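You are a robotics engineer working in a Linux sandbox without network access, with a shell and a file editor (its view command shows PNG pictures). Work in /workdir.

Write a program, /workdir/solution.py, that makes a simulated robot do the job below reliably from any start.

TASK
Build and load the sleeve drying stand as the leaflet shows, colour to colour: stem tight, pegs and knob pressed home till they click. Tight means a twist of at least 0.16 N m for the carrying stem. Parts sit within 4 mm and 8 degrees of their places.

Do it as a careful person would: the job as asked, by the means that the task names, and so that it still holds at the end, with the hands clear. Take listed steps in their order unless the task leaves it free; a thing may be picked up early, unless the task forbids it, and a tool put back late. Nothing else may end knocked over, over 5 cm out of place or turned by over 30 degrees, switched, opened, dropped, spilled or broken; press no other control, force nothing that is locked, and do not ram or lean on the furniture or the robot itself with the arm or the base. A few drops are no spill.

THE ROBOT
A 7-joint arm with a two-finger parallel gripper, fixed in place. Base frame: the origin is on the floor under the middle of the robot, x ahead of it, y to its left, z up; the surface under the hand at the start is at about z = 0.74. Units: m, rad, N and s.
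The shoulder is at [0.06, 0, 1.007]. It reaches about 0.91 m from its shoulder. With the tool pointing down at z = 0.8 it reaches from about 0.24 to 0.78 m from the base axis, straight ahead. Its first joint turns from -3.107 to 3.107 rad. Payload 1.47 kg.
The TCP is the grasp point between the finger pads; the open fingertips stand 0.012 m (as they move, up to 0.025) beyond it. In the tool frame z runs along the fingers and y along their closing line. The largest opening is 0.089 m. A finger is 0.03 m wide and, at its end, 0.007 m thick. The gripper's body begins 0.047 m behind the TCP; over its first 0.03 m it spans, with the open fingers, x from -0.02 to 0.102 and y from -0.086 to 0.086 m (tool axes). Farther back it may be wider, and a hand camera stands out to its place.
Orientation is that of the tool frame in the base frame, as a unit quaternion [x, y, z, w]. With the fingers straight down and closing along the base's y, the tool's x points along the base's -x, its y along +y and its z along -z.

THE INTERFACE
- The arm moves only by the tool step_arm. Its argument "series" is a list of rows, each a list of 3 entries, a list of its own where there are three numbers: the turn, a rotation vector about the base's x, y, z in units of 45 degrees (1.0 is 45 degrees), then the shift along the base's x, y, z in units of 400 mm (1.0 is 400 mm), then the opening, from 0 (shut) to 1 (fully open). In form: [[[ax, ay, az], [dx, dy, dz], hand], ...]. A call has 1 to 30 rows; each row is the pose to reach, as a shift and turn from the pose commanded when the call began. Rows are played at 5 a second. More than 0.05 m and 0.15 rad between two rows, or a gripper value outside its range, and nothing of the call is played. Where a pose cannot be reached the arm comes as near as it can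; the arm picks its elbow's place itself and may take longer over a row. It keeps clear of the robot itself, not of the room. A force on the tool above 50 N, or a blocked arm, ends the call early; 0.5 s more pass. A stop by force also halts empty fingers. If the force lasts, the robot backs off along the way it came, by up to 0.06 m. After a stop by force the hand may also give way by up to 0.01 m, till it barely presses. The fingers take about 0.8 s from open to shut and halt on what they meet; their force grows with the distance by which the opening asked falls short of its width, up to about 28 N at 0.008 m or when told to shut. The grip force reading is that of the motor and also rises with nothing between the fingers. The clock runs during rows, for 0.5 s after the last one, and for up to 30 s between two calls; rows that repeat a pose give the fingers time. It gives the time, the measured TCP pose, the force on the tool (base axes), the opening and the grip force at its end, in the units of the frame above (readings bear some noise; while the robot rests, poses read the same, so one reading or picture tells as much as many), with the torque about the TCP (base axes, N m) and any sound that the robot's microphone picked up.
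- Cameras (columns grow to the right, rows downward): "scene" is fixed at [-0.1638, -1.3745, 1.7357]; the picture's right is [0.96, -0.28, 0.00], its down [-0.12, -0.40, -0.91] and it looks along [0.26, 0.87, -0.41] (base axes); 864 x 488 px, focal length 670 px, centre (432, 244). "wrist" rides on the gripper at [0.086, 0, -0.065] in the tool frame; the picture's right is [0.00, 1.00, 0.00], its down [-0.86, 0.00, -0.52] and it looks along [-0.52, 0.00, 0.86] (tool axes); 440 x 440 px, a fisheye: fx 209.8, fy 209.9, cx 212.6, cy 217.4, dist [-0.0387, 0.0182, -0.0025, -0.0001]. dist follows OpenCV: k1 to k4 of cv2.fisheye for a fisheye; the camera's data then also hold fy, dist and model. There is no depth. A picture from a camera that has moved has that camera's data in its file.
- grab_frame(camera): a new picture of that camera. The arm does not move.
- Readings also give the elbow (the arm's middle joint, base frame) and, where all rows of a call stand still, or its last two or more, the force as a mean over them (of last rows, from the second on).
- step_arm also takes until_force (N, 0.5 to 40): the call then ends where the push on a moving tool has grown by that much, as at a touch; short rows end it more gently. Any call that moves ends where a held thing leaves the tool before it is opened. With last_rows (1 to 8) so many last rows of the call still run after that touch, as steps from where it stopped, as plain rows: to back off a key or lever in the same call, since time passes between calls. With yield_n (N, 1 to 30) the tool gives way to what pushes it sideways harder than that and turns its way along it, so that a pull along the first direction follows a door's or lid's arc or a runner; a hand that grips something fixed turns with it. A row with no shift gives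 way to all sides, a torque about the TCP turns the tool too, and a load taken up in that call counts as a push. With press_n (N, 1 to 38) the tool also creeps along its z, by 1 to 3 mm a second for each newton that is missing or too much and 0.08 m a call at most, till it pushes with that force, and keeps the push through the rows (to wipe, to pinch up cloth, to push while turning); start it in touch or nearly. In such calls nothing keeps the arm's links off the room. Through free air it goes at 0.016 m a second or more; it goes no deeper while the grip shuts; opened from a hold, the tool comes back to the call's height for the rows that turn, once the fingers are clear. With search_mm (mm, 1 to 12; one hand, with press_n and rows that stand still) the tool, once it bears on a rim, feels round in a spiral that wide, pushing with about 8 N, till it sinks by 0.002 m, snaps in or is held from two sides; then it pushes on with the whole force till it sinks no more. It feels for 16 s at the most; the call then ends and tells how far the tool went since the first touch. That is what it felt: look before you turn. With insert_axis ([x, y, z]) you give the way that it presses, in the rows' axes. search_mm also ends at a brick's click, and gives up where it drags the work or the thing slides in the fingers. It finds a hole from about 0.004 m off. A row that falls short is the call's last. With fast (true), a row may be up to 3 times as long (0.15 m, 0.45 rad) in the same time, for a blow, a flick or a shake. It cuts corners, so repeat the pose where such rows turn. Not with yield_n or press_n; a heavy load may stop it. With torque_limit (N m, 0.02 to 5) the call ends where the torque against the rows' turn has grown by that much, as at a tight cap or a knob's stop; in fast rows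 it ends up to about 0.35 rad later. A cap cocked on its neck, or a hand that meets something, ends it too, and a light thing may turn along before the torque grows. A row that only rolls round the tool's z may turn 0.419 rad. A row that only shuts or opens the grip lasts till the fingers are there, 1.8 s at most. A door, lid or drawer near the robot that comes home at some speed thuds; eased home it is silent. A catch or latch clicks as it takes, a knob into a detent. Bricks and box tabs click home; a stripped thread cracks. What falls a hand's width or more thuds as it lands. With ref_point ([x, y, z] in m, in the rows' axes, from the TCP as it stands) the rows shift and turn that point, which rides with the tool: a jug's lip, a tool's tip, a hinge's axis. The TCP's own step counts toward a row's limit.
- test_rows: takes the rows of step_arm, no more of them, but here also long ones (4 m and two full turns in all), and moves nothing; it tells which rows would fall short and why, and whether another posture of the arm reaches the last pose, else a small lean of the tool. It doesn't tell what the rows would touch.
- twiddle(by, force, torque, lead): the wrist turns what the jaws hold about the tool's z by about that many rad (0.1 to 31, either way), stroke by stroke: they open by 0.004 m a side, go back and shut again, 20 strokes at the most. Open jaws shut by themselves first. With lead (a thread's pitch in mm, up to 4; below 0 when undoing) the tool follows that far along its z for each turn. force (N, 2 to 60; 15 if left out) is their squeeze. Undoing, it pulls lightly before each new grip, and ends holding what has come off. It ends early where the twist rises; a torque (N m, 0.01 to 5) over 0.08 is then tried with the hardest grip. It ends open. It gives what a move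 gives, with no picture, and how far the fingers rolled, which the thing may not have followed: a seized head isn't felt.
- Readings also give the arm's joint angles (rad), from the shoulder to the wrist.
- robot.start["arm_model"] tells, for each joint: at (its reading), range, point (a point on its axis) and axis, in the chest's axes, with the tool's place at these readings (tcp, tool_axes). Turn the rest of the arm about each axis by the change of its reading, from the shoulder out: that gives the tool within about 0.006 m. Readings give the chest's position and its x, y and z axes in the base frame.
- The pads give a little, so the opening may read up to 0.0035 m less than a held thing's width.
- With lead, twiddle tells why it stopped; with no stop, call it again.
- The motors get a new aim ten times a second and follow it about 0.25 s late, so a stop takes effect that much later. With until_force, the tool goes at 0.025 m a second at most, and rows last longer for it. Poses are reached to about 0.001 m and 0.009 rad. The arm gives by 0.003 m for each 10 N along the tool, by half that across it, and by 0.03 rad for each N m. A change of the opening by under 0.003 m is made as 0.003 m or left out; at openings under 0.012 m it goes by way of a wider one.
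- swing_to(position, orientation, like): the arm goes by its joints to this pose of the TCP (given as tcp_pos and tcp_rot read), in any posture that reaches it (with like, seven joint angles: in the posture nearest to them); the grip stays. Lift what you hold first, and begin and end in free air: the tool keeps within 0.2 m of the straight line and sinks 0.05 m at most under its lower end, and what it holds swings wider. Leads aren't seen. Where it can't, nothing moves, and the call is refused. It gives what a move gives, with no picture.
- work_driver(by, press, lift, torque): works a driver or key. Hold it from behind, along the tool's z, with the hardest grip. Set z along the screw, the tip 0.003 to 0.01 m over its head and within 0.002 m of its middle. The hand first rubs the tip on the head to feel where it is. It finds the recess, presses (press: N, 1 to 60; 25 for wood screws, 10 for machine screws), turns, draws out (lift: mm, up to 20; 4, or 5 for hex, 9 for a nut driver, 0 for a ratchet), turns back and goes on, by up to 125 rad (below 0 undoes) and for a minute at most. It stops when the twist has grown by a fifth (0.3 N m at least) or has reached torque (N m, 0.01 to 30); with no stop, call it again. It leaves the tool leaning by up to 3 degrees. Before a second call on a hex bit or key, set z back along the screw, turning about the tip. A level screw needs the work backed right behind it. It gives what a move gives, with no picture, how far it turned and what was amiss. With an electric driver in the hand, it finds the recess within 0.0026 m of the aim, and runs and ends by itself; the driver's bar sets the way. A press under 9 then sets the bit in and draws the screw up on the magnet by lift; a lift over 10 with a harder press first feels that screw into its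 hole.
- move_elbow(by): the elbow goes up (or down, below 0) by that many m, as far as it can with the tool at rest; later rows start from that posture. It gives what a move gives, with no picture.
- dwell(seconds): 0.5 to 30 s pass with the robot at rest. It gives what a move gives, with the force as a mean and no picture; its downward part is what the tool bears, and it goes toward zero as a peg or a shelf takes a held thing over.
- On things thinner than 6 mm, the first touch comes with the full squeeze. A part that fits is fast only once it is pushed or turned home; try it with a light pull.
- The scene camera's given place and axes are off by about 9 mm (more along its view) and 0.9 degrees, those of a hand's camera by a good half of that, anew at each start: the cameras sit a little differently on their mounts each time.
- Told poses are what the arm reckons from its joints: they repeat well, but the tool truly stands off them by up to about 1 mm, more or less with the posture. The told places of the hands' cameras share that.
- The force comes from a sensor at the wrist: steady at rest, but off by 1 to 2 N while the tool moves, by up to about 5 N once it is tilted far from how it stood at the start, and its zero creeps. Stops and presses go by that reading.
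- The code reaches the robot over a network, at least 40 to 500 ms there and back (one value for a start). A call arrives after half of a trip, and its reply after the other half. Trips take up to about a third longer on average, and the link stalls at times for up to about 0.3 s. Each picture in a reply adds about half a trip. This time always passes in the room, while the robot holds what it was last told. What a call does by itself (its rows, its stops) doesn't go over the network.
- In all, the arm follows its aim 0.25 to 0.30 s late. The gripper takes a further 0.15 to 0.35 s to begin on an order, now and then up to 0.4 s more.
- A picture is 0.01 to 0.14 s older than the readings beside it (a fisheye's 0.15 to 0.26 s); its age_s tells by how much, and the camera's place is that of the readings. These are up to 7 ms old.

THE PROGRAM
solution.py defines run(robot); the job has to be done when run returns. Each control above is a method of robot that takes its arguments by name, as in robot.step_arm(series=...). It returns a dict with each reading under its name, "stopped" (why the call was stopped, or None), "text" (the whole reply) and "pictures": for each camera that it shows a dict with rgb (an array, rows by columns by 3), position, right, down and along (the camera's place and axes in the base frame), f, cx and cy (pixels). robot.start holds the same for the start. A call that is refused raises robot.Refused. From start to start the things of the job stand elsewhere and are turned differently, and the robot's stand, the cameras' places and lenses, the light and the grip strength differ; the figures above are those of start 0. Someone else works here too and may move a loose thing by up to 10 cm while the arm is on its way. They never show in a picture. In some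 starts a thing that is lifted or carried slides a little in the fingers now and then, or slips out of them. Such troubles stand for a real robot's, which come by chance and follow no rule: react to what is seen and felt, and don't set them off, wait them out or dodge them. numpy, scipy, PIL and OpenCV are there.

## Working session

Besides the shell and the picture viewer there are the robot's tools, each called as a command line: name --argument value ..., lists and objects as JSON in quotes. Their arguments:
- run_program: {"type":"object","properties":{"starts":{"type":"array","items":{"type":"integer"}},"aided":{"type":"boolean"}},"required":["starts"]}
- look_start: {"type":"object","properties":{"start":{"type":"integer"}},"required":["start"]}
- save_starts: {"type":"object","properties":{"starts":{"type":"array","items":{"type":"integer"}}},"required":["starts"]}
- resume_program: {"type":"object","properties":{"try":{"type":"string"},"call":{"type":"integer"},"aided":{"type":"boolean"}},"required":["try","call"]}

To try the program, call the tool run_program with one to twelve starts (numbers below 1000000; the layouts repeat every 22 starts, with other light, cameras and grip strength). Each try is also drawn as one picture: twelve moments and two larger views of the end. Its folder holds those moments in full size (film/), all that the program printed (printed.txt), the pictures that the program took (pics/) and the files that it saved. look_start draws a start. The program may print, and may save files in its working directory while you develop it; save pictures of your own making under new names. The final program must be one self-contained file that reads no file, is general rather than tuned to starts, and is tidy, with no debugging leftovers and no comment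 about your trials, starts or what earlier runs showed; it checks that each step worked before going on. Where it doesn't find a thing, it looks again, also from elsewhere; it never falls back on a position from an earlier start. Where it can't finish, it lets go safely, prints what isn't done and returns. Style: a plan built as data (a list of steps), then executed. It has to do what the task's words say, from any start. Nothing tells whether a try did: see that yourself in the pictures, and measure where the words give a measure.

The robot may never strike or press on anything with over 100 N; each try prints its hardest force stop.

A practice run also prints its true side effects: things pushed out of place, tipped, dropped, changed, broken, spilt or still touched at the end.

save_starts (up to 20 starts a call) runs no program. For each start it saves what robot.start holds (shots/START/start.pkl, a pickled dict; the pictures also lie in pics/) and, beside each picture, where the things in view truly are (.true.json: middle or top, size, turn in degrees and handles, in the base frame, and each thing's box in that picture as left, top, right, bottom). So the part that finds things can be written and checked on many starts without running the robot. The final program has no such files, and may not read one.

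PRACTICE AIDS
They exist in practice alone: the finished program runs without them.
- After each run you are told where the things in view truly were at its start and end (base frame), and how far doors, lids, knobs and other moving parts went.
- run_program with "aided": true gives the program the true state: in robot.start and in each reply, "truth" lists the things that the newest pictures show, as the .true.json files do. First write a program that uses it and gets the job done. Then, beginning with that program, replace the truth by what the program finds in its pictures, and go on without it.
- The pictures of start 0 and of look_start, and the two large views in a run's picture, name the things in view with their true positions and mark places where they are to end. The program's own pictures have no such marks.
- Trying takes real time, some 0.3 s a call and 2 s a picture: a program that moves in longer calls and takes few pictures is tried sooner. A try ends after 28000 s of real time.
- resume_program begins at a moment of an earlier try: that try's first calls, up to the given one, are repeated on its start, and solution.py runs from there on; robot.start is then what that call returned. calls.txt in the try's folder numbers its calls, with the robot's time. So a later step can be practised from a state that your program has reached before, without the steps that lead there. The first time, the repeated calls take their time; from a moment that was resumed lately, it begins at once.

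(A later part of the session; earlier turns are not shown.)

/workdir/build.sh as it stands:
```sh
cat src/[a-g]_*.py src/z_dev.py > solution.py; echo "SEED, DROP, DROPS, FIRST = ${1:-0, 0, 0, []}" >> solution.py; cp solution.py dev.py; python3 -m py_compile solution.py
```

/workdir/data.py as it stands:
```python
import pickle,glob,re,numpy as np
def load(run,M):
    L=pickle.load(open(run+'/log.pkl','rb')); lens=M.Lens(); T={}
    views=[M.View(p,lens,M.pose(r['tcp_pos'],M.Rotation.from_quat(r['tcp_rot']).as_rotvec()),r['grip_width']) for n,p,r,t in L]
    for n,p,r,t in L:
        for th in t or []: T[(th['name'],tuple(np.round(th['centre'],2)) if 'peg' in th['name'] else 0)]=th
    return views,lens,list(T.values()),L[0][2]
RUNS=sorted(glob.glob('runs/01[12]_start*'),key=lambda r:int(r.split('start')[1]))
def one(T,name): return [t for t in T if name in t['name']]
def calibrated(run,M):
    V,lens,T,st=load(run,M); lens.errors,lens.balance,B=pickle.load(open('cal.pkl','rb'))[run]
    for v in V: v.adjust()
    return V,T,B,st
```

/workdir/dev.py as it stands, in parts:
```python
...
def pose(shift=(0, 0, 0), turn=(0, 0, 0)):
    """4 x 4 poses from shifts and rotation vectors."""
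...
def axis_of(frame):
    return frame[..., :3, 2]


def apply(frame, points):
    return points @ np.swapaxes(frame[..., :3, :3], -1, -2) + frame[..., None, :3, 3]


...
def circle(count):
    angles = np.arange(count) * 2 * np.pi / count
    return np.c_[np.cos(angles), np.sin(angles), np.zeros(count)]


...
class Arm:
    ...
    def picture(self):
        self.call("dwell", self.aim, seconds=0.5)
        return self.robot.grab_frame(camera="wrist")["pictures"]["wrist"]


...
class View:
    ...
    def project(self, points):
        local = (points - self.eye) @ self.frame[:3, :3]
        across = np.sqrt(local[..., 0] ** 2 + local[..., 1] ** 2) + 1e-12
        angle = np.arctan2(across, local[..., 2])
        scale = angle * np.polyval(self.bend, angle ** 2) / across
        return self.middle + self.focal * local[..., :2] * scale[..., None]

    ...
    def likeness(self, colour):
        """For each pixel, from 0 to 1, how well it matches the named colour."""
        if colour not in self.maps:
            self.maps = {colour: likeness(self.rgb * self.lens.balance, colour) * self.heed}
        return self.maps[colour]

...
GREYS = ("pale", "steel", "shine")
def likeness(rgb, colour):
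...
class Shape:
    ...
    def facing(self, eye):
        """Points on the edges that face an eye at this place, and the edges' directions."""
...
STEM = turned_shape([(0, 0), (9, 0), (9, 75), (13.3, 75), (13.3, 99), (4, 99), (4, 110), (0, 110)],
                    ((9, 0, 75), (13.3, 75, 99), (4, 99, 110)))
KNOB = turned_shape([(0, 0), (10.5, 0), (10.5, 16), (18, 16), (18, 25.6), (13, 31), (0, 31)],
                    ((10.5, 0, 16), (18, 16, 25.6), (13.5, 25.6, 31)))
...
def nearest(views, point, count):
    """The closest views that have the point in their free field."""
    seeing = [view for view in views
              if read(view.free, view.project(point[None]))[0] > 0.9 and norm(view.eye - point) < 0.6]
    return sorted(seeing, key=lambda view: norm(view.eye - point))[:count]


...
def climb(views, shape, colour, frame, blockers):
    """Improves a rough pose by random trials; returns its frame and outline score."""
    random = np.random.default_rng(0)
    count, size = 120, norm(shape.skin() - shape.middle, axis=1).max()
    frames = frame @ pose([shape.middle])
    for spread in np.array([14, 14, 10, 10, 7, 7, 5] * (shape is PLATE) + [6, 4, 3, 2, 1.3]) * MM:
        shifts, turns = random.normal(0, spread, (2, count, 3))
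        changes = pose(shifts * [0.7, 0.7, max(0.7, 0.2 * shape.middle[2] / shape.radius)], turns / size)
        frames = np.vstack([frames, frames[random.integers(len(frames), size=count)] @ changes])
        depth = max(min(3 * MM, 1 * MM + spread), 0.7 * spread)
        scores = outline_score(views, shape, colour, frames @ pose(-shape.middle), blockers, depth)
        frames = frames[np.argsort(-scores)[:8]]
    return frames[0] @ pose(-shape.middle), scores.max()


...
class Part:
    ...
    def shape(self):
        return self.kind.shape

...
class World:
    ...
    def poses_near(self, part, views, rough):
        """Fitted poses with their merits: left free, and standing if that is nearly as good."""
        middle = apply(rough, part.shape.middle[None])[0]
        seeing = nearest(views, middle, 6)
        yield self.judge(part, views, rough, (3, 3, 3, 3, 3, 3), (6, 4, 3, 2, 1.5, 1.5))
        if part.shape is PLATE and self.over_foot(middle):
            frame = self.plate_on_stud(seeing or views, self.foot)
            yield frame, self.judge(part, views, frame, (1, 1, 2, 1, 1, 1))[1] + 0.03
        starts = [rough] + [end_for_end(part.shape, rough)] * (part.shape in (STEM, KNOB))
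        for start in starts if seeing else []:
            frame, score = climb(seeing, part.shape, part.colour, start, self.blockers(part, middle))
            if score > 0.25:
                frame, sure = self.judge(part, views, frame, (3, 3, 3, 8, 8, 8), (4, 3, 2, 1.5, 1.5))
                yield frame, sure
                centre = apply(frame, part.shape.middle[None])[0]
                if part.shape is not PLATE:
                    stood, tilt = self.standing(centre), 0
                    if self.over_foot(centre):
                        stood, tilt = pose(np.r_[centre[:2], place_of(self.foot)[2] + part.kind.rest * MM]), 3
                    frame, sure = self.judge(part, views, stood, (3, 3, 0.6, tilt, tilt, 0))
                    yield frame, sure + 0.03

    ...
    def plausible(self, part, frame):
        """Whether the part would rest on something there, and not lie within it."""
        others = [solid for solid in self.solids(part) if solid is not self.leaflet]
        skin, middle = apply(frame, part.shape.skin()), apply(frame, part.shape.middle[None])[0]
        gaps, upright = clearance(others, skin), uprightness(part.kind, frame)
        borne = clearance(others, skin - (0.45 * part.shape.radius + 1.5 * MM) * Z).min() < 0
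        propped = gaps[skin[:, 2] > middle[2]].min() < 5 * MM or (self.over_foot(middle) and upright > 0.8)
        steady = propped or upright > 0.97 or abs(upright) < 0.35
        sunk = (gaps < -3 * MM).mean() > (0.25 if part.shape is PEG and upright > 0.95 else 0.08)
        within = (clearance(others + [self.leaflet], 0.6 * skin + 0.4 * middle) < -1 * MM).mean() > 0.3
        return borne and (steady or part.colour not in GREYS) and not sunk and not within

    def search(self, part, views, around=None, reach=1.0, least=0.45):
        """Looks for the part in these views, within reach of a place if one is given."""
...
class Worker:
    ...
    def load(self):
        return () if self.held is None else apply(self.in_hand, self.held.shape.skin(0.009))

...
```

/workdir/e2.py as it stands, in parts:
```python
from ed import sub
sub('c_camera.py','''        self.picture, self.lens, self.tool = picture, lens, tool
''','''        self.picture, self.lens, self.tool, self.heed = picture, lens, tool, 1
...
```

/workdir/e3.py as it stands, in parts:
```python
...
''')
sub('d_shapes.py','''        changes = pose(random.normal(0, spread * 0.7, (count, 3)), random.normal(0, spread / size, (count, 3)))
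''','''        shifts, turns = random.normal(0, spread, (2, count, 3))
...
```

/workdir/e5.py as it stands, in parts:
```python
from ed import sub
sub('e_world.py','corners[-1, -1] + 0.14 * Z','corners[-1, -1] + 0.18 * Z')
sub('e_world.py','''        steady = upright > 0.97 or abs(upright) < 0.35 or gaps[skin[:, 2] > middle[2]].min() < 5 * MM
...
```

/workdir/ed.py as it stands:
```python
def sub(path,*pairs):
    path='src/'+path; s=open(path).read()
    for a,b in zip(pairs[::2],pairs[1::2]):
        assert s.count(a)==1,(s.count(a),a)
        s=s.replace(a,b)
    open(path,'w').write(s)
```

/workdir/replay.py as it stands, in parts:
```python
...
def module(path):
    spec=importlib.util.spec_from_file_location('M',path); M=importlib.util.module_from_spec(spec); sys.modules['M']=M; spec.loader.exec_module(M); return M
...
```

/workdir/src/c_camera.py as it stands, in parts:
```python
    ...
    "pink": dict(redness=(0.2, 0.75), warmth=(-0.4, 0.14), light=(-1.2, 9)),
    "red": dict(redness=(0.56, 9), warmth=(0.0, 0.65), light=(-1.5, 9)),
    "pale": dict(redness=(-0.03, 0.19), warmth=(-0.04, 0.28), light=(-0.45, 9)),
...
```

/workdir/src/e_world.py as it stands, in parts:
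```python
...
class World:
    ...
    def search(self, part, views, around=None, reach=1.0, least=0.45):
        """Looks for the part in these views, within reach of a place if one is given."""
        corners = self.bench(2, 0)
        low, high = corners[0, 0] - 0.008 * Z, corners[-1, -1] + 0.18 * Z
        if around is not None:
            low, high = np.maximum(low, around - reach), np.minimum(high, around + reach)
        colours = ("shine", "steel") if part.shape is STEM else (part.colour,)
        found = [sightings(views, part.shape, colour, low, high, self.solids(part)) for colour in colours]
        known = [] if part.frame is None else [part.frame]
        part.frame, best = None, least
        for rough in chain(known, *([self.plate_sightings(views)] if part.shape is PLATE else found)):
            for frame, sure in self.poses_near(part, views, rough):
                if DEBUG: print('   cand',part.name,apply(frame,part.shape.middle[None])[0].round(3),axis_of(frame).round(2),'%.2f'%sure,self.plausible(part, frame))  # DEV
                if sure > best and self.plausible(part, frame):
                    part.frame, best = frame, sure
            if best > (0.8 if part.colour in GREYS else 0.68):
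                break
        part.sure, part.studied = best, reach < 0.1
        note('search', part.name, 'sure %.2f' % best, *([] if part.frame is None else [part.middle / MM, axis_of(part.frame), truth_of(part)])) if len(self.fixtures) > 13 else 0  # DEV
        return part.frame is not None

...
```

```bash
cd /workdir; cat t_find.py; cat det.sh; cat t_rand.py; cat t_pick.py; cat case.py; ls cases | tr '\n' ' '
```

```text
import sys,time,numpy as np
from replay import module; from case import *
M=module('dev.py'); M.note=lambda *a:None
if sys.argv[1]=='-v': M.DEBUG=True; sys.argv.pop(1)
for c in sys.argv[1:]:
    d,W,part,views=load(M,c); t0=time.process_time()
    T=[t for t in d['truth'] if not any(o is not part and o.frame is not None and norm(o.middle-t['centre'])<0.012 and o.shape is part.shape for o in W.parts)]
    if not T: continue
    t=min(T,key=lambda t:norm(t['centre']-(d['around'] if d['around'] is not None else 0*M.Z)))
    inreach=d['around'] is None or np.abs(t['centre']-d['around']).max()<d['reach']
    ok=W.search(part,views,d['around'],d['reach'],0.5 if d['reach']<0.1 else 0.45)
    e=(t['centre']-part.middle)*1e3 if ok else None
    dt=np.degrees(np.arccos(np.clip(M.axis_of(part.frame)[2],-1,1))) if ok else 0; tt=t.get('tilt',0)
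    if part.kind.either_end: dt,tt=min(dt,180-dt),min(tt,180-tt)
    good=(ok and norm(e)<4.5 and abs(dt-tt)<8) or (not ok and not inreach)
    print('ok ' if good else 'BAD',c[6:-4],'in' if inreach else 'out','%.2f'%part.sure,e if e is None else e.round().astype(int).tolist(),'tilt %d/%d'%(dt,tt),'%.0fs'%(time.process_time()-t0),flush=True)
sh build.sh
export OMP_NUM_THREADS=1; (python3 t_det.py 0 1 3 4 6 9 > v/o1.txt 2>&1 & python3 t_det.py 11 12 15 16 19 20 > v/o2.txt 2>&1; wait); cat v/o1.txt v/o2.txt
import sys
from t_pick import *
from dev import *
import dev; M.note=lambda *a:None
rng=np.random.default_rng(int(sys.argv[3])); kind=sys.argv[2]; where=sys.argv[4]
d,J,W,_,views=job_for(sys.argv[1]); del views
steps_=sum(M.PLAN,[]); base=[(p.frame) for p in W.parts]; n=0
while n<int(sys.argv[5]):
    for p,f in zip(W.parts,base): p.frame,p.mounted=f,False
    idx=[i for i,s in enumerate(steps_) if s.kind==kind]; i=rng.choice(idx); pegs=[p for p in W.parts if p.shape is M.PEG]
    for s in steps_[:i+1]:
        p=pegs.pop() if s.kind=='peg' else [p for p in W.parts if p.kind.name==s.kind and (p.colour==s.socket or p.colour not in M.MARK_COLOURS)][0]
        p.frame,p.mounted=J.seat(s),True
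    p.mounted=False; sh=p.shape; a=rng.uniform(0,6.283); ax=np.array([np.cos(a),np.sin(a),0]); r=sh.radius
    if where=='plate': xy=M.apply(W.foot,np.array([[rng.uniform(-.052,.052),rng.uniform(-.08,.08),0.026+0.01*(kind=='sleeve')*(rng.random()<.5)]]))[0]
    elif where=='near':
        xy=M.apply(W.foot,np.array([[rng.uniform(-.13,.13),rng.uniform(-.16,.16),0]]))[0]
    else: xy=M.apply(W.board,np.array([[rng.uniform(-.16,.16),rng.uniform(-.39,.39),0]]))[0]
    if kind=='collar' or (kind=='knob'):
        p.frame=M.pose(xy)
        if kind=='knob' and where!='plate': p.frame=M.end_for_end(sh,p.frame)
    else: p.frame=M.frame_along(sh,xy+(0.011 if kind=='stem' else r)*M.Z,ax+0.06*M.Z*(kind=='stem'))
    if M.clearance(W.solids(p),M.apply(p.frame,sh.skin())).min()<-0.0012: continue
    n+=1; res=plan(J,p,s)
    print(kind,where,s.socket,(M.apply(inv(W.foot),p.middle[None])[0]*1e3).round().astype(int).tolist(),'yaw %d'%((a/M.DEG)%180),*res[:3],flush=True)
import sys,time,numpy as np,pickle
from replay import module,full; from case import *
M=module('dev.py'); M.note=lambda *a:None
def job_for(c):
    d,W,part,views=load(M,c); run='runs/'+c.split('/')[-1].split('_')[0].replace('s','_start')
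    class R: start=full(pickle.load(open(run+'/log.pkl','rb'))[2])
    J=M.Job(R()); J.world=J.planner.world=W; return d,J,W,part,views
def plan(J,part,step):
    P=J.planner; out=[]
    goals=[('direct',J.goal(step))]+[('rest',g) for g in P.resting_goals(part)]
    for name,goal in goals:
        for m in (0.006,0.0035):
            cost,grip=P.picking(part,goal,m)
            if np.isfinite(cost):
                tool=part.frame@grip
                try: P.route(tool@M.pose(-M.STAND_OFF*M.Z),()); r='route ok'
                except M.Trouble as t: r=str(t)
                return name,'cost %.1f leans %d %d'%(cost,M.lean_of(tool)/M.DEG,M.lean_of(grip)/M.DEG),r,tool
    return 'none','','',None
if __name__=='__main__':
  for c in sys.argv[1:]:
    d,J,W,part,views=job_for(c); W.search(part,views,d['around'],d['reach']); t0=time.process_time()
    r=plan(J,part,M.Step(part.kind.name,None if part.shape in (M.STEM,M.KNOB,M.PLATE) else part.colour if part.colour in M.MARK_COLOURS else 'blue'))
    print(c,(part.middle*1e3).round(),r[:3],None if r[3] is None else M.axis_of(r[3]).round(2),'%.0fs'%(time.process_time()-t0))
import pickle,cv2,numpy as np
from numpy.linalg import norm
def load(M,path):
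    d=pickle.load(open(path,'rb')); W=M.World(); sol=lambda L:[M.Solid(*x) for x in L]
    W.board,W.foot,W.sockets,W.fixtures,W.clutter=d['board'],d['foot'],d['sockets'],sol(d['fixtures']),sol(d['clutter'])
    W.leaflet=W.fixtures[12]
    for p,(f,m,l) in zip(W.parts,d['parts']): p.frame,p.mounted,p.last_seen=f,m,l
    lens=M.Lens(*d['lens']); views=[M.View(dict(p,rgb=cv2.imdecode(p['rgb'],1)),lens,t,0.0889) for p,t in d['views']]
    for v,h in zip(views,d.get('heed',[])): v.heed=h if np.ndim(h)==0 else np.float32(h)/255
    return d,W,W.parts[d['part']],views
def true_frame(M,part,t):
    yaw,tilt=np.radians([t['yaw'],t.get('tilt',0)])
    return yaw,tilt,np.array(t['centre'])
021s0_01_peg_mid.pkl 021s0_02_peg_near.pkl 021s0_03_peg_mid.pkl 021s0_04_peg_near.pkl 021s11_01_plate_mid.pkl 021s11_02_plate_near.pkl 021s11_03_stem_mid.pkl 021s11_04_stem_near.pkl 021s11_05_sleeve_mid.pkl 021s11_06_sleeve_near.pkl 021s11_07_stem_mid.pkl 021s11_08_stem_near.pkl 021s13_01_plate_mid.pkl 021s13_02_plate_near.pkl 021s13_03_knob_mid.pkl 021s13_04_knob_near.pkl 021s13_05_stem_mid.pkl 021s13_06_stem_near.pkl 021s13_07_stem_all.pkl 021s13_08_stem_near.pkl 021s13_09_stem_mid.pkl 021s13_10_stem_near.pkl 021s13_11_stem_all.pkl 021s13_12_stem_near.pkl 021s13_13_stem_mid.pkl 021s13_14_stem_near.pkl 021s13_15_stem_all.pkl 021s13_16_stem_near.pkl 021s13_17_sleeve_mid.pkl 021s13_18_sleeve_near.pkl 021s13_19_collar_mid.pkl 021s13_20_collar_near.pkl 021s18_01_peg_mid.pkl 021s18_02_peg_near.pkl 021s18_03_sleeve_mid.pkl 021s18_04_sleeve_near.pkl 021s18_05_peg_mid.pkl 021s18_06_peg_near.pkl 021s18_07_peg_mid.pkl 021s18_08_peg_near.pkl 021s18_09_peg_all.pkl 021s18_10_peg_near.pkl 021s18_11_sleeve_mid.pkl 021s18_12_sleeve_near.pkl 021s20_01_peg_mid.pkl 021s20_02_peg_near.pkl 021s20_03_peg_mid.pkl 021s20_04_peg_near.pkl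 021s20_05_collar_mid.pkl 021s20_06_collar_near.pkl 021s20_07_collar_near.pkl 021s20_08_collar_near.pkl 021s20_09_sleeve_near.pkl 021s21_01_collar_mid.pkl 021s21_02_collar_near.pkl 021s21_03_collar_near.pkl 021s21_04_sleeve_mid.pkl 021s21_05_sleeve_near.pkl 021s21_06_sleeve_mid.pkl 021s21_07_sleeve_near.pkl 021s21_08_sleeve_near.pkl 021s21_09_sleeve_mid.pkl 021s21_10_sleeve_near.pkl 021s2_01_plate_mid.pkl 021s2_02_plate_near.pkl 021s2_03_stem_mid.pkl 021s2_04_stem_near.pkl 021s2_05_stem_all.pkl 021s2_06_stem_near.pkl 021s2_07_sleeve_mid.pkl 021s2_08_sleeve_near.pkl 021s3_01_peg_mid.pkl 021s3_02_peg_near.pkl 021s3_03_collar_near.pkl 021s3_04_sleeve_mid.pkl 021s3_05_sleeve_near.pkl 021s3_06_sleeve_mid.pkl 021s3_07_sleeve_near.pkl 021s3_08_sleeve_near.pkl 021s3_09_sleeve_mid.pkl 021s3_10_sleeve_near.pkl 021s3_11_sleeve_mid.pkl 021s3_12_sleeve_near.pkl 021s3_13_sleeve_mid.pkl 021s3_14_sleeve_near.pkl 021s5_01_peg_mid.pkl 021s5_02_peg_near.pkl 021s5_03_peg_mid.pkl 021s5_04_peg_near.pkl 021s5_05_peg_mid.pkl 021s5_06_peg_near.pkl 021s5_07_collar_near.pkl 021s5_08_collar_near.pkl 021s8_01_peg_mid.pkl 021s8_02_peg_near.pkl 022s10_0103_stem_mid.pkl 022s10_0115_stem_near.pkl 022s10_0152_stem_mid.pkl 022s10_0191_stem_all.pkl 022s10_0203_stem_near.pkl 022s10_0236_stem_mid.pkl 022s10_0275_stem_all.pkl 022s10_0287_stem_near.pkl 022s10_0299_stem_mid.pkl 022s10_0338_stem_all.pkl 022s10_0350_stem_near.pkl 022s10_0373_stem_mid.pkl 022s10_0412_stem_all.pkl 022s10_0424_stem_near.pkl 022s10_0436_stem_mid.pkl 022s10_0475_stem_all.pkl 022s10_0487_stem_near.pkl 022s10_0510_stem_mid.pkl 022s10_0549_stem_all.pkl 022s10_0561_stem_near.pkl 022s10_0573_stem_mid.pkl 022s10_0612_stem_all.pkl 022s10_0624_stem_near.pkl 022s10_0635_stem_mid.pkl 022s10_0674_stem_all.pkl 022s10_0686_stem_near.pkl 022s10_0698_stem_mid.pkl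 022s10_0710_stem_near.pkl 022s10_0749_stem_all.pkl 022s10_0761_stem_near.pkl 022s10_0784_stem_mid.pkl 022s10_0823_stem_all.pkl 022s10_0835_stem_near.pkl 022s10_0847_stem_mid.pkl 022s10_0859_stem_near.pkl 022s10_0898_stem_all.pkl 022s10_0910_stem_near.pkl 022s10_0933_stem_mid.pkl 022s10_0972_stem_all.pkl 022s10_0984_stem_near.pkl 022s11_0135_knob_mid.pkl 022s11_0174_knob_all.pkl 022s11_0186_knob_mid.pkl 022s11_0225_knob_all.pkl 022s13_0072_plate_mid.pkl 022s13_0084_plate_near.pkl 022s13_0150_stem_mid.pkl 022s13_0162_stem_near.pkl 022s14_0133_knob_mid.pkl 022s14_0145_knob_near.pkl 022s14_0178_collar_mid.pkl 022s14_0190_collar_near.pkl 022s14_0222_knob_mid.pkl 022s14_0261_knob_all.pkl 022s14_0273_knob_mid.pkl 022s14_0312_knob_all.pkl 022s15_0131_knob_mid.pkl 022s15_0143_knob_near.pkl 022s17_0100_stem_mid.pkl 022s17_0112_stem_near.pkl 022s17_0153_stem_mid.pkl 022s17_0192_stem_all.pkl 022s17_0204_stem_near.pkl 022s17_0285_stem_mid.pkl 022s17_0297_stem_near.pkl 022s17_0330_sleeve_mid.pkl 022s17_0342_sleeve_near.pkl 022s17_0419_knob_mid.pkl 022s17_0458_knob_all.pkl 022s17_0470_knob_mid.pkl 022s17_0509_knob_all.pkl 022s2_0076_plate_mid.pkl 022s2_0088_plate_near.pkl 022s2_0126_plate_mid.pkl 022s2_0138_plate_near.pkl 022s2_0198_stem_mid.pkl 022s2_0210_stem_near.pkl 022s2_0240_sleeve_mid.pkl 022s2_0252_sleeve_near.pkl 022s2_0291_stem_mid.pkl 022s2_0303_stem_near.pkl 022s4_0104_stem_mid.pkl 022s4_0143_stem_all.pkl 022s4_0155_stem_near.pkl 022s4_0186_sleeve_mid.pkl 022s4_0198_sleeve_near.pkl 022s4_0224_stem_mid.pkl 022s4_0263_stem_all.pkl 022s4_0275_stem_near.pkl 022s4_0289_stem_mid.pkl 022s4_0328_stem_all.pkl 022s4_0340_stem_near.pkl 022s4_0366_stem_mid.pkl 022s4_0405_stem_all.pkl 022s4_0417_stem_near.pkl 022s4_0443_stem_mid.pkl 022s4_0455_stem_near.pkl 022s4_0469_stem_mid.pkl 022s4_0481_stem_near.pkl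 022s4_0507_stem_mid.pkl 022s4_0546_stem_all.pkl 022s4_0558_stem_near.pkl 022s4_0584_stem_mid.pkl 022s4_0623_stem_all.pkl 022s4_0635_stem_near.pkl 022s7_0122_knob_mid.pkl 022s7_0134_knob_near.pkl 022s7_0171_knob_mid.pkl 022s7_0183_knob_near.pkl 022s7_0213_knob_mid.pkl 022s7_0252_knob_all.pkl 022s7_0264_knob_mid.pkl 022s7_0303_knob_all.pkl 022s9_0126_knob_mid.pkl 022s9_0138_knob_near.pkl 022s9_0169_knob_mid.pkl 022s9_0181_knob_near.pkl 022s9_0220_knob_all.pkl 022s9_0232_knob_near.pkl 
```

```bash
cd /workdir; sh build.sh; export OMP_NUM_THREADS=1; python3 t_find.py -v cases/022s17_0204_stem_near.pkl 2>&1 | grep -v agreement | head -24; python3 t_find.py -v cases/022s9_0181_knob_near.pkl 2>&1 | head -40
```

```text
   cand stem [0.45  0.07  0.851] [ 0. -0.  1.] 0.60 True
   cand stem [0.45 0.07 0.83] [-0.   -0.01  1.  ] 0.66 True
   cand stem [0.45  0.07  0.851] [ 0. -0.  1.] 0.65 True
   cand stem [0.446 0.074 0.838] [-0.07  0.02 -1.  ] 0.52 False
   cand stem [0.445 0.075 0.852] [ 0.01 -0.    1.  ] 0.49 True
   cand stem [0.386 0.045 0.775] [-0.   -1.    0.03] 0.38 True
   cand stem [0.39  0.041 0.767] [ 0.05 -1.   -0.02] 0.46 False
   cand stem [0.39  0.041 0.852] [-0.    0.02  1.  ] 0.24 False
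   cand stem [0.389 0.044 0.767] [-0.11  0.99  0.01] 0.41 False
   cand stem [0.389 0.044 0.852] [0.   0.01 1.  ] 0.21 False
   cand stem [0.517 0.047 0.778] [ 0.03  1.   -0.06] 0.33 True
   cand stem [0.503 0.044 0.772] [ 0.29  0.95 -0.09] 0.17 False
   cand stem [0.504 0.044 0.852] [-0.03 -0.01  1.  ] 0.39 False
   cand stem [0.516 0.035 0.767] [ 0.03 -1.    0.03] 0.45 False
   cand stem [0.516 0.036 0.852] [-0.01 -0.01  1.  ] 0.34 False
   cand stem [0.383 0.119 0.785] [-0.03 -0.98 -0.21] 0.22 True
   cand stem [0.388 0.113 0.775] [ 0.08 -0.97 -0.22] 0.34 False
   cand stem [0.389 0.114 0.852] [ 0.01 -0.02  1.  ] 0.34 False
   cand stem [0.384 0.101 0.785] [-0.07  0.95  0.31] 0.36 True
   cand stem [0.383 0.101 0.852] [ 0.02 -0.01  1.  ] 0.22 False
   cand stem [0.505 0.101 0.869] [ 0.4   0.83 -0.4 ] 0.23 False
   cand stem [0.512 0.104 0.871] [ 0.39  0.75 -0.54] 0.34 False
   cand stem [0.511 0.104 0.852] [ 0.01 -0.01  1.  ] 0.20 False
   cand stem [0.509 0.1   0.872] [-0.38 -0.77  0.51] 0.35 False
      agreement 0.42 outline 0.36
   cand knob [0.372 0.241 0.764] [0.01 0.11 0.99] 0.38 True
      agreement 0.46 outline 0.36
   cand knob [0.371 0.241 0.764] [0.05 0.1  0.99] 0.40 True
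      agreement 0.38 outline 0.39
   cand knob [0.372 0.242 0.764] [0. 0. 1.] 0.42 True
      agreement 0.38 outline 0.36
   cand knob [0.37  0.242 0.767] [ 0.66 -0.43 -0.62] 0.36 True
      agreement 0.37 outline 0.38
   cand knob [0.372 0.242 0.764] [0. 0. 1.] 0.41 True
      agreement 0.42 outline 0.42
   cand knob [0.371 0.242 0.765] [ 0.11 -0.02  0.99] 0.42 True
      agreement 0.43 outline 0.32
   cand knob [0.37  0.24  0.764] [0.35 0.26 0.9 ] 0.36 True
      agreement 0.38 outline 0.38
   cand knob [0.371 0.242 0.764] [0. 0. 1.] 0.41 True
      agreement 0.38 outline 0.41
   cand knob [0.372 0.242 0.77 ] [ 0.59 -0.36 -0.72] 0.40 True
      agreement 0.40 outline 0.40
   cand knob [0.372 0.242 0.764] [0. 0. 1.] 0.43 True
      agreement 0.27 outline 0.18
   cand knob [0.376 0.245 0.772] [-0.18  0.16  0.97] 0.21 True
      agreement 0.36 outline 0.43
   cand knob [0.37  0.241 0.772] [-0.23  0.87  0.44] 0.40 True
      agreement 0.38 outline 0.38
   cand knob [0.371 0.242 0.765] [0. 0. 1.] 0.41 True
      agreement 0.42 outline 0.30
   cand knob [0.372 0.241 0.77 ] [ 0.04  0.52 -0.86] 0.34 True
      agreement 0.39 outline 0.40
   cand knob [0.372 0.242 0.764] [0. 0. 1.] 0.43 True
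BAD 022s9_0181_knob_near in 0.50 None tilt 0/90 1s
```

```bash
cd /workdir; export OMP_NUM_THREADS=1; cat > t_look.py <<'E'
import sys,numpy as np,cv2
from replay import module; from case import *
M=module('dev.py'); M.note=lambda *a:None
rows=[]
for c in sys.argv[1:]:
    d,W,part,views=load(M,c); t=min(d['truth'],key=lambda t:norm(t['centre']-d['around'])); print(t)
    W.search(part,views,d['around'],d['reach'],0.2); tiles=[]
    for v in views[:4]:
        p=v.project(np.array([t['centre']]))[0].astype(int); h=30 if part.shape in (M.KNOB,M.COLLAR) else 70; k=360/(2*h)
        im=cv2.getRectSubPix(v.picture['rgb'],(2*h,2*h),(float(p[0])-.5,float(p[1])-.5)); im=cv2.resize(im,(360,360),interpolation=cv2.INTER_CUBIC)
        if part.frame is not None:
            loc,_=part.shape.facing(M.apply(np.linalg.inv(part.frame),v.eye[None])[0])
            for q in v.project(M.apply(part.frame,loc)): cv2.circle(im,tuple(((q-p+h+.5)*k).astype(int).tolist()),1,(0,255,255),-1)
        tiles.append(im)
    rows.append(np.hstack(tiles+[np.zeros((360,360,3),np.uint8)]*(4-len(tiles))))
cv2.imwrite('v/a.png',np.vstack(rows)[...,::-1])
E
python3 t_look.py cases/022s9_0181_knob_near.pkl cases/022s9_0232_knob_near.pkl cases/022s14_0145_knob_near.pkl
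```

```text
{'name': 'red knob', 'centre': [0.372, 0.24, 0.767], 'size': [0.036, 0.036, 0.031], 'yaw': 1.0, 'tilt': 90, 'foot_top_z': [0.743, 0.791]}
{'name': 'red knob', 'centre': [0.372, 0.24, 0.767], 'size': [0.036, 0.036, 0.031], 'yaw': 1.0, 'tilt': 90, 'foot_top_z': [0.743, 0.791]}
{'name': 'red knob', 'centre': [0.448, 0.191, 0.765], 'size': [0.036, 0.036, 0.031], 'yaw': 56.0, 'tilt': 64, 'foot_top_z': [0.737, 0.793]}
```

View /workdir/v/a.png

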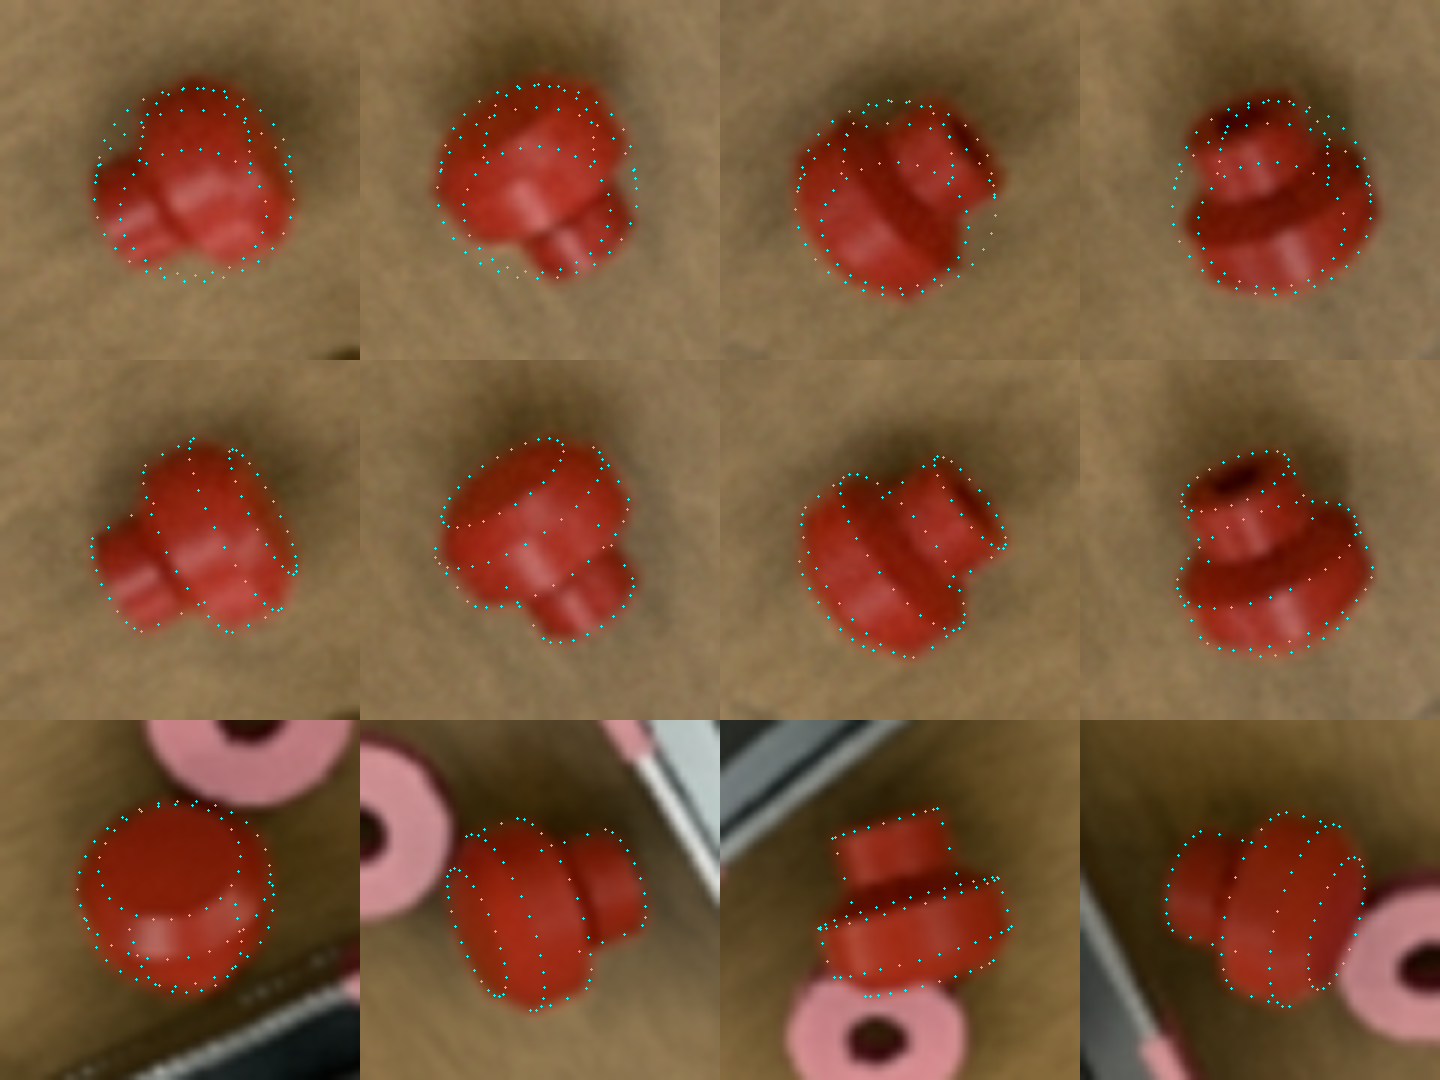

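```bash
cd /workdir; export OMP_NUM_THREADS=1; cp dev.py old/dev_before.py; cat > e6.py <<'E'
from ed import sub
sub('d_shapes.py','''    frames = frame @ pose([shape.middle])
''','''    tumbles = random.normal(0, 2, (600 * (shape is KNOB), 3))      # a blob gives no hint of its axis
    frames = frame @ pose(shape.middle, np.vstack([0 * Z, tumbles]))
''')
sub('e_world.py','''(part.shape in (STEM, KNOB))
        for start''','''(part.shape is STEM)
        for start''')
sub('e_world.py','''else 0.08)
        within''','''else 0.04)
        within''')
E
python3 e6.py; sh build.sh; python3 t_find.py cases/*knob_near* cases/*knob_mid* cases/022s17*stem_[nm]*
```

```text
ok  021s13_04_knob_near in 0.77 [0, 0, -1] tilt 0/0 0s
ok  022s14_0145_knob_near in 0.57 [0, 1, 0] tilt 63/64 1s
ok  022s15_0143_knob_near in 0.75 [0, 0, 0] tilt 63/64 0s
ok  022s7_0134_knob_near in 0.68 [1, 0, -1] tilt 0/0 0s
ok  022s7_0183_knob_near in 0.69 [1, 0, 0] tilt 179/180 0s
ok  022s9_0138_knob_near in 0.76 [0, 0, 0] tilt 179/180 0s
BAD 022s9_0181_knob_near in 0.50 None tilt 0/90 1s
ok  022s9_0232_knob_near in 0.55 [0, -1, 0] tilt 89/90 1s
ok  021s13_03_knob_mid in 0.85 [0, 0, -1] tilt 0/0 0s
ok  022s11_0135_knob_mid in 0.73 [1, 0, 1] tilt 0/0 0s
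ok  022s11_0186_knob_mid in 0.65 [0, 0, 0] tilt 1/0 1s
ok  022s14_0133_knob_mid in 0.58 [0, 1, 0] tilt 62/64 1s
ok  022s14_0222_knob_mid in 0.65 [0, 2, 0] tilt 0/0 1s
ok  022s14_0273_knob_mid in 0.62 [-1, 2, 0] tilt 1/0 1s
ok  022s15_0131_knob_mid in 0.84 [0, 0, 0] tilt 63/64 0s
ok  022s17_0419_knob_mid in 0.68 [0, 0, 0] tilt 1/0 1s
ok  022s17_0470_knob_mid in 0.66 [0, 0, 0] tilt 1/0 1s
ok  022s7_0122_knob_mid in 0.74 [1, 1, -1] tilt 0/0 0s
BAD 022s7_0171_knob_mid in 0.71 [2, 1, 1] tilt 162/180 0s
ok  022s7_0213_knob_mid out 0.45 None tilt 0/66 1s
ok  022s7_0264_knob_mid out 0.45 None tilt 0/66 1s
BAD 022s9_0126_knob_mid in 0.79 [1, 0, 1] tilt 161/180 0s
ok  022s9_0169_knob_mid in 0.52 [0, -1, 0] tilt 89/90 1s
ok  022s17_0100_stem_mid in 0.69 [1, 0, 1] tilt 81/86 5s
ok  022s17_0112_stem_near in 0.78 [0, -1, 1] tilt 86/86 6s
BAD 022s17_0153_stem_mid in 0.55 [169, 139, 55] tilt 3/0 6s
ok  022s17_0204_stem_near in 0.65 [0, 0, 0] tilt 0/0 6s
ok  022s17_0285_stem_mid in 0.77 [0, -1, 0] tilt 100/101 5s
ok  022s17_0297_stem_near in 0.79 [0, 0, 0] tilt 101/101 4s
```

```bash
cd /workdir; export OMP_NUM_THREADS=1; python3 t_find.py -v cases/022s9_0181_knob_near.pkl cases/022s9_0232_knob_near.pkl | grep -B1 -v "0. 0. 1.\]" | grep -B1 cand | head -40; cat > t6.py <<'E'
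import sys,numpy as np,cv2
from replay import module; from case import *
M=module('dev.py'); M.note=lambda *a:None
for c in sys.argv[1:]:
    d,W,part,views=load(M,c); t=min(d['truth'],key=lambda t:norm(t['centre']-d['around']))
    for v in views[:4]:
        p=v.project(np.array([t['centre']]))[0].astype(int); 
        rgb=(v.rgb*v.lens.balance)[p[1]-9:p[1]+10:3,p[0]-9:p[0]+10:3].reshape(-1,3)+6
        print('red %.2f..%.2f warm %.2f..%.2f like %.2f'%(*np.percentile(np.log(rgb[:,0]/rgb[:,1]),[10,90]),*np.percentile(np.log(rgb[:,1]/rgb[:,2]),[10,90]),M.likeness(rgb-6,'red').mean()))
E
python3 t6.py cases/022s9_0181_knob_near.pkl cases/022s14_0145_knob_near.pkl cases/022s7_0134_knob_near.pkl cases/022s15_0143_knob_near.pkl
```

```text
      agreement 0.42 outline 0.36
   cand knob [0.372 0.241 0.764] [0.01 0.11 0.99] 0.38 True
      agreement 0.34 outline 0.38
   cand knob [0.371 0.243 0.764] [0.47 0.46 0.75] 0.37 True
      agreement 0.36 outline 0.39
   cand knob [0.372 0.242 0.764] [0. 0. 1.] 0.41 True
      agreement 0.42 outline 0.42
   cand knob [0.371 0.242 0.765] [ 0.11 -0.02  0.99] 0.42 True
      agreement 0.37 outline 0.43
   cand knob [0.37  0.241 0.772] [-0.21  0.88  0.42] 0.41 True
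      agreement 0.37 outline 0.38
   cand knob [0.371 0.242 0.764] [0. 0. 1.] 0.41 True
      agreement 0.27 outline 0.18
   cand knob [0.376 0.245 0.772] [-0.18  0.16  0.97] 0.21 True
      agreement 0.36 outline 0.38
   cand knob [0.37  0.242 0.767] [ 0.66 -0.42 -0.62] 0.38 True
      agreement 0.37 outline 0.38
   cand knob [0.372 0.242 0.764] [0. 0. 1.] 0.41 True
--
      agreement 0.85 outline 0.40
   cand knob [0.372 0.241 0.767] [-0.    1.    0.01] 0.55 True
      agreement 0.85 outline 0.39
   cand knob [0.372 0.241 0.767] [-0.    1.    0.01] 0.54 True
      agreement 0.37 outline 0.38
   cand knob [0.372 0.242 0.764] [0. 0. 1.] 0.40 True
      agreement 0.42 outline 0.45
   cand knob [0.372 0.242 0.764] [0.11 0.07 0.99] 0.44 True
      agreement 0.86 outline 0.39
   cand knob [0.372 0.241 0.767] [-0.01  1.    0.01] 0.55 True
      agreement 0.37 outline 0.38
   cand knob [0.372 0.242 0.764] [0. 0. 1.] 0.40 True
      agreement 0.41 outline 0.37
   cand knob [0.372 0.241 0.765] [0.05 0.15 0.99] 0.38 True
      agreement 0.84 outline 0.39
   cand knob [0.372 0.241 0.767] [-0.    1.    0.01] 0.54 True
      agreement 0.35 outline 0.38
   cand knob [0.372 0.242 0.764] [0. 0. 1.] 0.40 True
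red 0.79..1.34 warm 0.13..0.82 like 0.72
red 0.87..1.29 warm 0.15..0.63 like 0.89
red 0.99..1.55 warm 0.27..1.10 like 0.52
red 0.94..1.49 warm 0.20..1.17 like 0.42
red 0.84..1.42 warm 0.16..1.01 like 0.48
red 1.10..1.46 warm 0.31..1.06 like 0.50
red 0.97..1.55 warm 0.29..1.17 like 0.71
red 1.07..1.35 warm 0.33..1.26 like 0.42
red 1.20..1.35 warm 0.32..0.89 like 0.81
red 0.73..1.29 warm 0.07..0.73 like 0.87
red 1.17..1.31 warm 0.30..0.65 like 0.89
red 0.85..1.31 warm 0.12..0.71 like 0.87
red 0.98..1.46 warm 0.17..0.85 like 0.75
red 0.93..1.63 warm 0.19..0.49 like 0.98
red 1.00..1.58 warm 0.18..0.68 like 0.87
red 0.94..1.52 warm 0.18..1.07 like 0.59
```

```bash
cd /workdir; export OMP_NUM_THREADS=1; python3 - <<'E'
from ed import sub
sub('c_camera.py','redness=(0.56, 9), warmth=(0.0, 0.65)','redness=(0.62, 9), warmth=(0.0, 1.5)')
E
sh build.sh; python3 t_find.py cases/*knob_near* cases/*knob_mid*; time sh det.sh | cut -c1-220
```

```text
ok  021s13_04_knob_near in 0.97 [0, 0, -1] tilt 0/0 0s
ok  022s14_0145_knob_near in 0.89 [0, 1, 0] tilt 63/64 0s
ok  022s15_0143_knob_near in 0.96 [0, 0, 0] tilt 63/64 0s
ok  022s7_0134_knob_near in 0.97 [1, 0, -1] tilt 0/0 0s
BAD 022s7_0183_knob_near in 0.83 [1, -2, 6] tilt 33/180 0s
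ok  022s9_0138_knob_near in 0.89 [0, 0, 0] tilt 179/180 0s
ok  022s9_0181_knob_near in 0.94 [0, -1, 0] tilt 89/90 0s
ok  022s9_0232_knob_near in 0.95 [0, -1, 0] tilt 89/90 0s
ok  021s13_03_knob_mid in 0.99 [0, 0, -1] tilt 0/0 0s
ok  022s11_0135_knob_mid in 0.94 [1, 0, 1] tilt 0/0 0s
ok  022s11_0186_knob_mid in 0.87 [0, 0, 0] tilt 1/0 0s
ok  022s14_0133_knob_mid in 0.90 [0, 1, 0] tilt 62/64 0s
ok  022s14_0222_knob_mid in 0.95 [0, 2, 0] tilt 0/0 0s
ok  022s14_0273_knob_mid in 0.87 [-1, 2, 0] tilt 1/0 0s
ok  022s15_0131_knob_mid in 0.84 [0, 0, 0] tilt 63/64 0s
ok  022s17_0419_knob_mid in 0.94 [0, 0, 0] tilt 0/0 0s
ok  022s17_0470_knob_mid in 0.90 [0, 0, 0] tilt 1/0 0s
ok  022s7_0122_knob_mid in 0.99 [1, 1, -1] tilt 0/0 0s
ok  022s7_0171_knob_mid in 0.95 [1, 0, 0] tilt 179/180 0s
ok  022s7_0213_knob_mid out 0.45 None tilt 0/66 0s
ok  022s7_0264_knob_mid out 0.45 None tilt 0/66 1s
ok  022s9_0126_knob_mid in 0.96 [0, 0, -1] tilt 178/180 0s
BAD 022s9_0169_knob_mid in 0.76 [0, -2, 3] tilt 0/90 0s
  find_foot [0.68] [600.2, 119.9, 749.4] 0.03 []
start0 foot [ 0.2 -0.1  0.4] leaf y -170      pp81 ys82 gs93 ps90 bs83 yc99 gc99 pc96 bc91 ![ 1.1 -0.3 -0.3] 16/19 kk99 pp74 pp76 pp83 pp75 ss79 38s
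  find_foot [0.68] [450.2, 170.5, 749.0] 0.06 []
start1 foot [0.2 0.5 0. ] leaf y -170      pp76 ys86 gs86 ps93 bs87 yc90 gc89 ![ 0.4  0.5 -0.9] 13/16 pc93 bc95 kk95 pp79 pp77 pp74 pp74 ss76 39s
  find_foot [0.66] [500.1, 69.8, 748.8] -0.04 []
start3 foot [ 0.1 -0.2 -0.2] leaf y -170      pp80 ys93 gs75 ![ 1.5 -0.5 -2.2] 55/51 ps95 bs88 yc98 gc92 pc95 bc95 kk98 pp81 pp84 pp77 pp80 ss73 34s
  find_foot [0.55] [600.2, 169.8, 749.1] -0.17 []
start4 foot [ 0.2 -0.2  0.1] leaf y -170      pp71 ys81 gs85 ps74 bs78 yc88 gc81 ![-1.   0.2 -1.8] 27/26 pc84 bc90 kk98 pp75 pp72 pp71 pp70 ss73 37s
  find_foot [0.67] [549.9, 220.5, 749.6] -0.03 []
start6 foot [-0.1  0.5  0.6] leaf y -170      pp84 ys87 gs91 ps91 bs90 yc100 gc97 pc95 bc97 kk98 pp80 pp81 pp81 pp78 ss72 32s
  find_foot [0.62] [499.7, 70.1, 749.4] -0.01 []
start9 foot [-0.3  0.1  0.4] leaf y -170      pp78 ys82 gs89 ps83 bs78 yc95 gc89 pc91 bc83 kk96 pp78 pp79 pp80 pp77 ss74 37s
  find_foot [0.55] [599.7, 219.9, 749.2] -0.0 []
start11 foot [-0.3 -0.1  0.2] leaf y -172      pp71 ys65 ![-1.2 -1.5  1.8] 84/90 gs81 ps88 bs85 yc90 gc84 pc91 bc90 kk96 pp77 pp75 pp79 pp71 ss72 42s
  find_foot [0.7] [499.5, 169.7, 749.4] -0.04 []
start12 foot [-0.5 -0.3  0.4] leaf y -170      pp81 ys80 gs91 ps85 bs91 yc92 gc95 pc98 bc98 kk99 pp80 pp82 ![ 261.6 -262.2  -55.6] 89/0 pp79 pp77 ss78 40s
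  find_foot [0.69] [600.0, 169.9, 749.3] 0.07 []
start15 foot [-0.  -0.1  0.3] leaf y -170      pp75 ys85 gs91 ps90 bs80 yc99 gc101 pc90 bc94 ![0.7 0.1 0.3] 12/15 kk92 pp81 pp82 pp82 pp81 ss76 32s
  find_foot [0.7] [449.8, 220.6, 749.8] 0.01 []
start16 foot [-0.2  0.6  0.8] leaf y -169      pp79 ys74 gs84 ps91 bs79 yc97 gc86 pc92 bc99 kk99 pp75 pp76 pp77 pp72 ss77 38s
  find_foot [0.68] [550.3, 219.9, 749.4] 0.01 []
start19 foot [ 0.3 -0.1  0.4] leaf y -170      pp80 ys70 gs88 ps83 bs80 yc95 gc97 pc96 bc97 kk95 pp79 pp79 pp79 pp77 ss71 37s
  find_foot [0.71] [599.8, 120.5, 749.1] 0.03 []
start20 foot [-0.2  0.5  0.1] leaf y -170      pp79 ys82 gs94 ps92 bs82 yc99 gc96 pc98 bc91 kk82 pp79 pp83 pp78 pp76 ss80 34s
real	3m48.241s
user	7m18.807s
sys	0m2.527s
```

```bash
cd /workdir; export OMP_NUM_THREADS=1; cat t_det.py; python3 - <<'E'
from ed import sub
sub('e_world.py','if best > (0.8 if part.colour in GREYS else 0.68):','if best > (0.8 if part.colour in GREYS else 0.9):')
E
sh build.sh;  python3 t_find.py cases/*knob_near* cases/*knob_mid* | grep BAD
```

```text
import dev as M,time,sys
from dev import *
from data import *
np.set_printoptions(suppress=True,linewidth=200,precision=3)
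sel=sys.argv[1:]; M.DEBUG='-v' in sel; sel=[s for s in sel if s!='-v']
for r in RUNS:
    if sel and r.split('start')[1] not in sel: continue
    V,T,B,st=calibrated(r,M); t=time.time(); W=World(); V=V[1:]
    W.learn_fixtures(V,B); W.find_foot(V); W.read_marks(V)
    f=np.array(one(T,'stem')[0]['centre'])+[-.085,.34,0]; f[2]=0.749
    print(r[9:],'foot',((place_of(W.foot)-f)*1000).round(1),'leaf y %.0f'%((W.fixtures[2].frame[1,3]-f[1])*1000),end=' ')
    out=[]
    for p in W.parts:
        ok=W.search(p,V)
        if not ok: out.append(p.name+' MISSING'); continue
        c=[x for x in T if p.kind.name in x['name'] and (p.colour not in MARK_COLOURS or p.colour in x['name'])]
        c=min(c,key=lambda x:norm(x['centre']-p.middle)); e=(p.middle-c['centre'])*1000; tilt=np.degrees(np.arccos(abs(axis_of(p.frame)[2]) if p.kind.either_end else axis_of(p.frame)[2]))
        bad=abs(e).max()>1.6 or abs(tilt-c['tilt'])>2.5 
        out.append('%s%.0f'%(p.name[0]+p.kind.name[0],p.sure*100)+(' !%s %.0f/%d'%(e.round(1),tilt,c['tilt']) if bad else ''))
    print('    ',' '.join(out),'%.0fs'%(time.time()-t))
    pickle.dump(W,open('v/world_%s.pkl'%r.split('start')[1],'wb'))
BAD 022s9_0169_knob_mid in 0.76 [-3, -4, 0] tilt 65/90 1s
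```

```bash
cd /workdir; export OMP_NUM_THREADS=1; python3 t_det.py -v 12 | grep -A0 "cand peg" | awk '{ if ($(NF-1)>0.55) print }' | head -30; python3 - <<'E'
import dev as M,cv2,numpy as np,pickle
from dev import *
from data import *
r=[r for r in RUNS if r.endswith('start12')][0]
V,T,B,st=calibrated(r,M); W=pickle.load(open('v/world_12.pkl','rb')); V=V[1:]
p=[p for p in W.parts if p.shape.radius<0.007 and abs(axis_of(p.frame)[2])<0.5][0]; print(p.middle,axis_of(p.frame))
tiles=[]
for v in nearest(V,p.middle,4):
    im=v.picture['rgb'].copy()
    for q in v.project(apply(p.frame,np.outer([0,2],p.shape.middle))): cv2.circle(im,tuple(q.astype(int).tolist()),3,(255,0,0),1)
    tiles.append(im)
cv2.imwrite('v/a.png',np.hstack(tiles)[...,::-1])
E
```

```text
   cand peg [0.445 0.515 0.826] [0. 0. 1.] 0.65 False
   cand peg [0.445 0.515 0.806] [0.   0.01 1.  ] 0.73 True
   cand peg [0.445 0.515 0.806] [0. 0. 1.] 0.75 True
   cand peg [0.445 0.457 0.818] [0.01 0.   1.  ] 0.65 False
   cand peg [0.445 0.457 0.806] [0.01 0.01 1.  ] 0.78 True
   cand peg [0.445 0.457 0.806] [0. 0. 1.] 0.80 True
   cand peg [0.445 0.341 0.805] [ 0.01 -0.01  1.  ] 0.72 True
   cand peg [0.445 0.341 0.823] [ 0.   -0.01  1.  ] 0.73 False
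   cand peg [0.445 0.341 0.806] [0. 0. 1.] 0.73 True
   cand peg [0.445 0.399 0.829] [ 0. -0.  1.] 0.68 False
   cand peg [0.445 0.399 0.812] [0.03 0.06 1.  ] 0.69 False
   cand peg [0.445 0.399 0.806] [0. 0. 1.] 0.78 True
   cand peg [0.736 0.304 0.75 ] [-0.16 -0.99  0.05] 0.68 False
   cand peg [0.445 0.399 0.806] [-0.   -0.01 -1.  ] 0.75 True
   cand peg [0.445 0.399 0.806] [-0.   -0.01 -1.  ] 0.75 True
   cand peg [0.445 0.399 0.806] [0. 0. 1.] 0.78 True
   cand peg [0.733 0.303 0.75 ] [0.11 0.99 0.02] 0.75 True
   cand peg [0.734 0.304 0.75 ] [ 0.13  0.99 -0.01] 0.73 True
   cand peg [0.702 0.044 0.75 ] [-0.1  -0.99 -0.02] 0.81 True
   cand peg [0.445 0.515 0.826] [0. 0. 1.] 0.65 False
   cand peg [0.445 0.515 0.838] [0. 0. 1.] 0.61 False
   cand peg [0.445 0.515 0.806] [0. 0. 1.] 0.75 True
   cand peg [0.445 0.457 0.826] [0.01 0.   1.  ] 0.66 False
   cand peg [0.445 0.457 0.806] [0.01 0.01 1.  ] 0.78 True
   cand peg [0.445 0.457 0.806] [0. 0. 1.] 0.80 True
   cand peg [0.445 0.341 0.805] [ 0.01 -0.01  1.  ] 0.72 True
   cand peg [0.445 0.341 0.824] [-0.01 -0.    1.  ] 0.74 False
   cand peg [0.445 0.341 0.806] [0. 0. 1.] 0.73 True
   cand peg [0.445 0.399 0.829] [ 0. -0.  1.] 0.69 False
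   cand peg [0.445 0.399 0.806] [0.   0.01 1.  ] 0.75 True
[0.70231904 0.04431    0.75042807] [-0.10181755 -0.99451837 -0.02379914]
```

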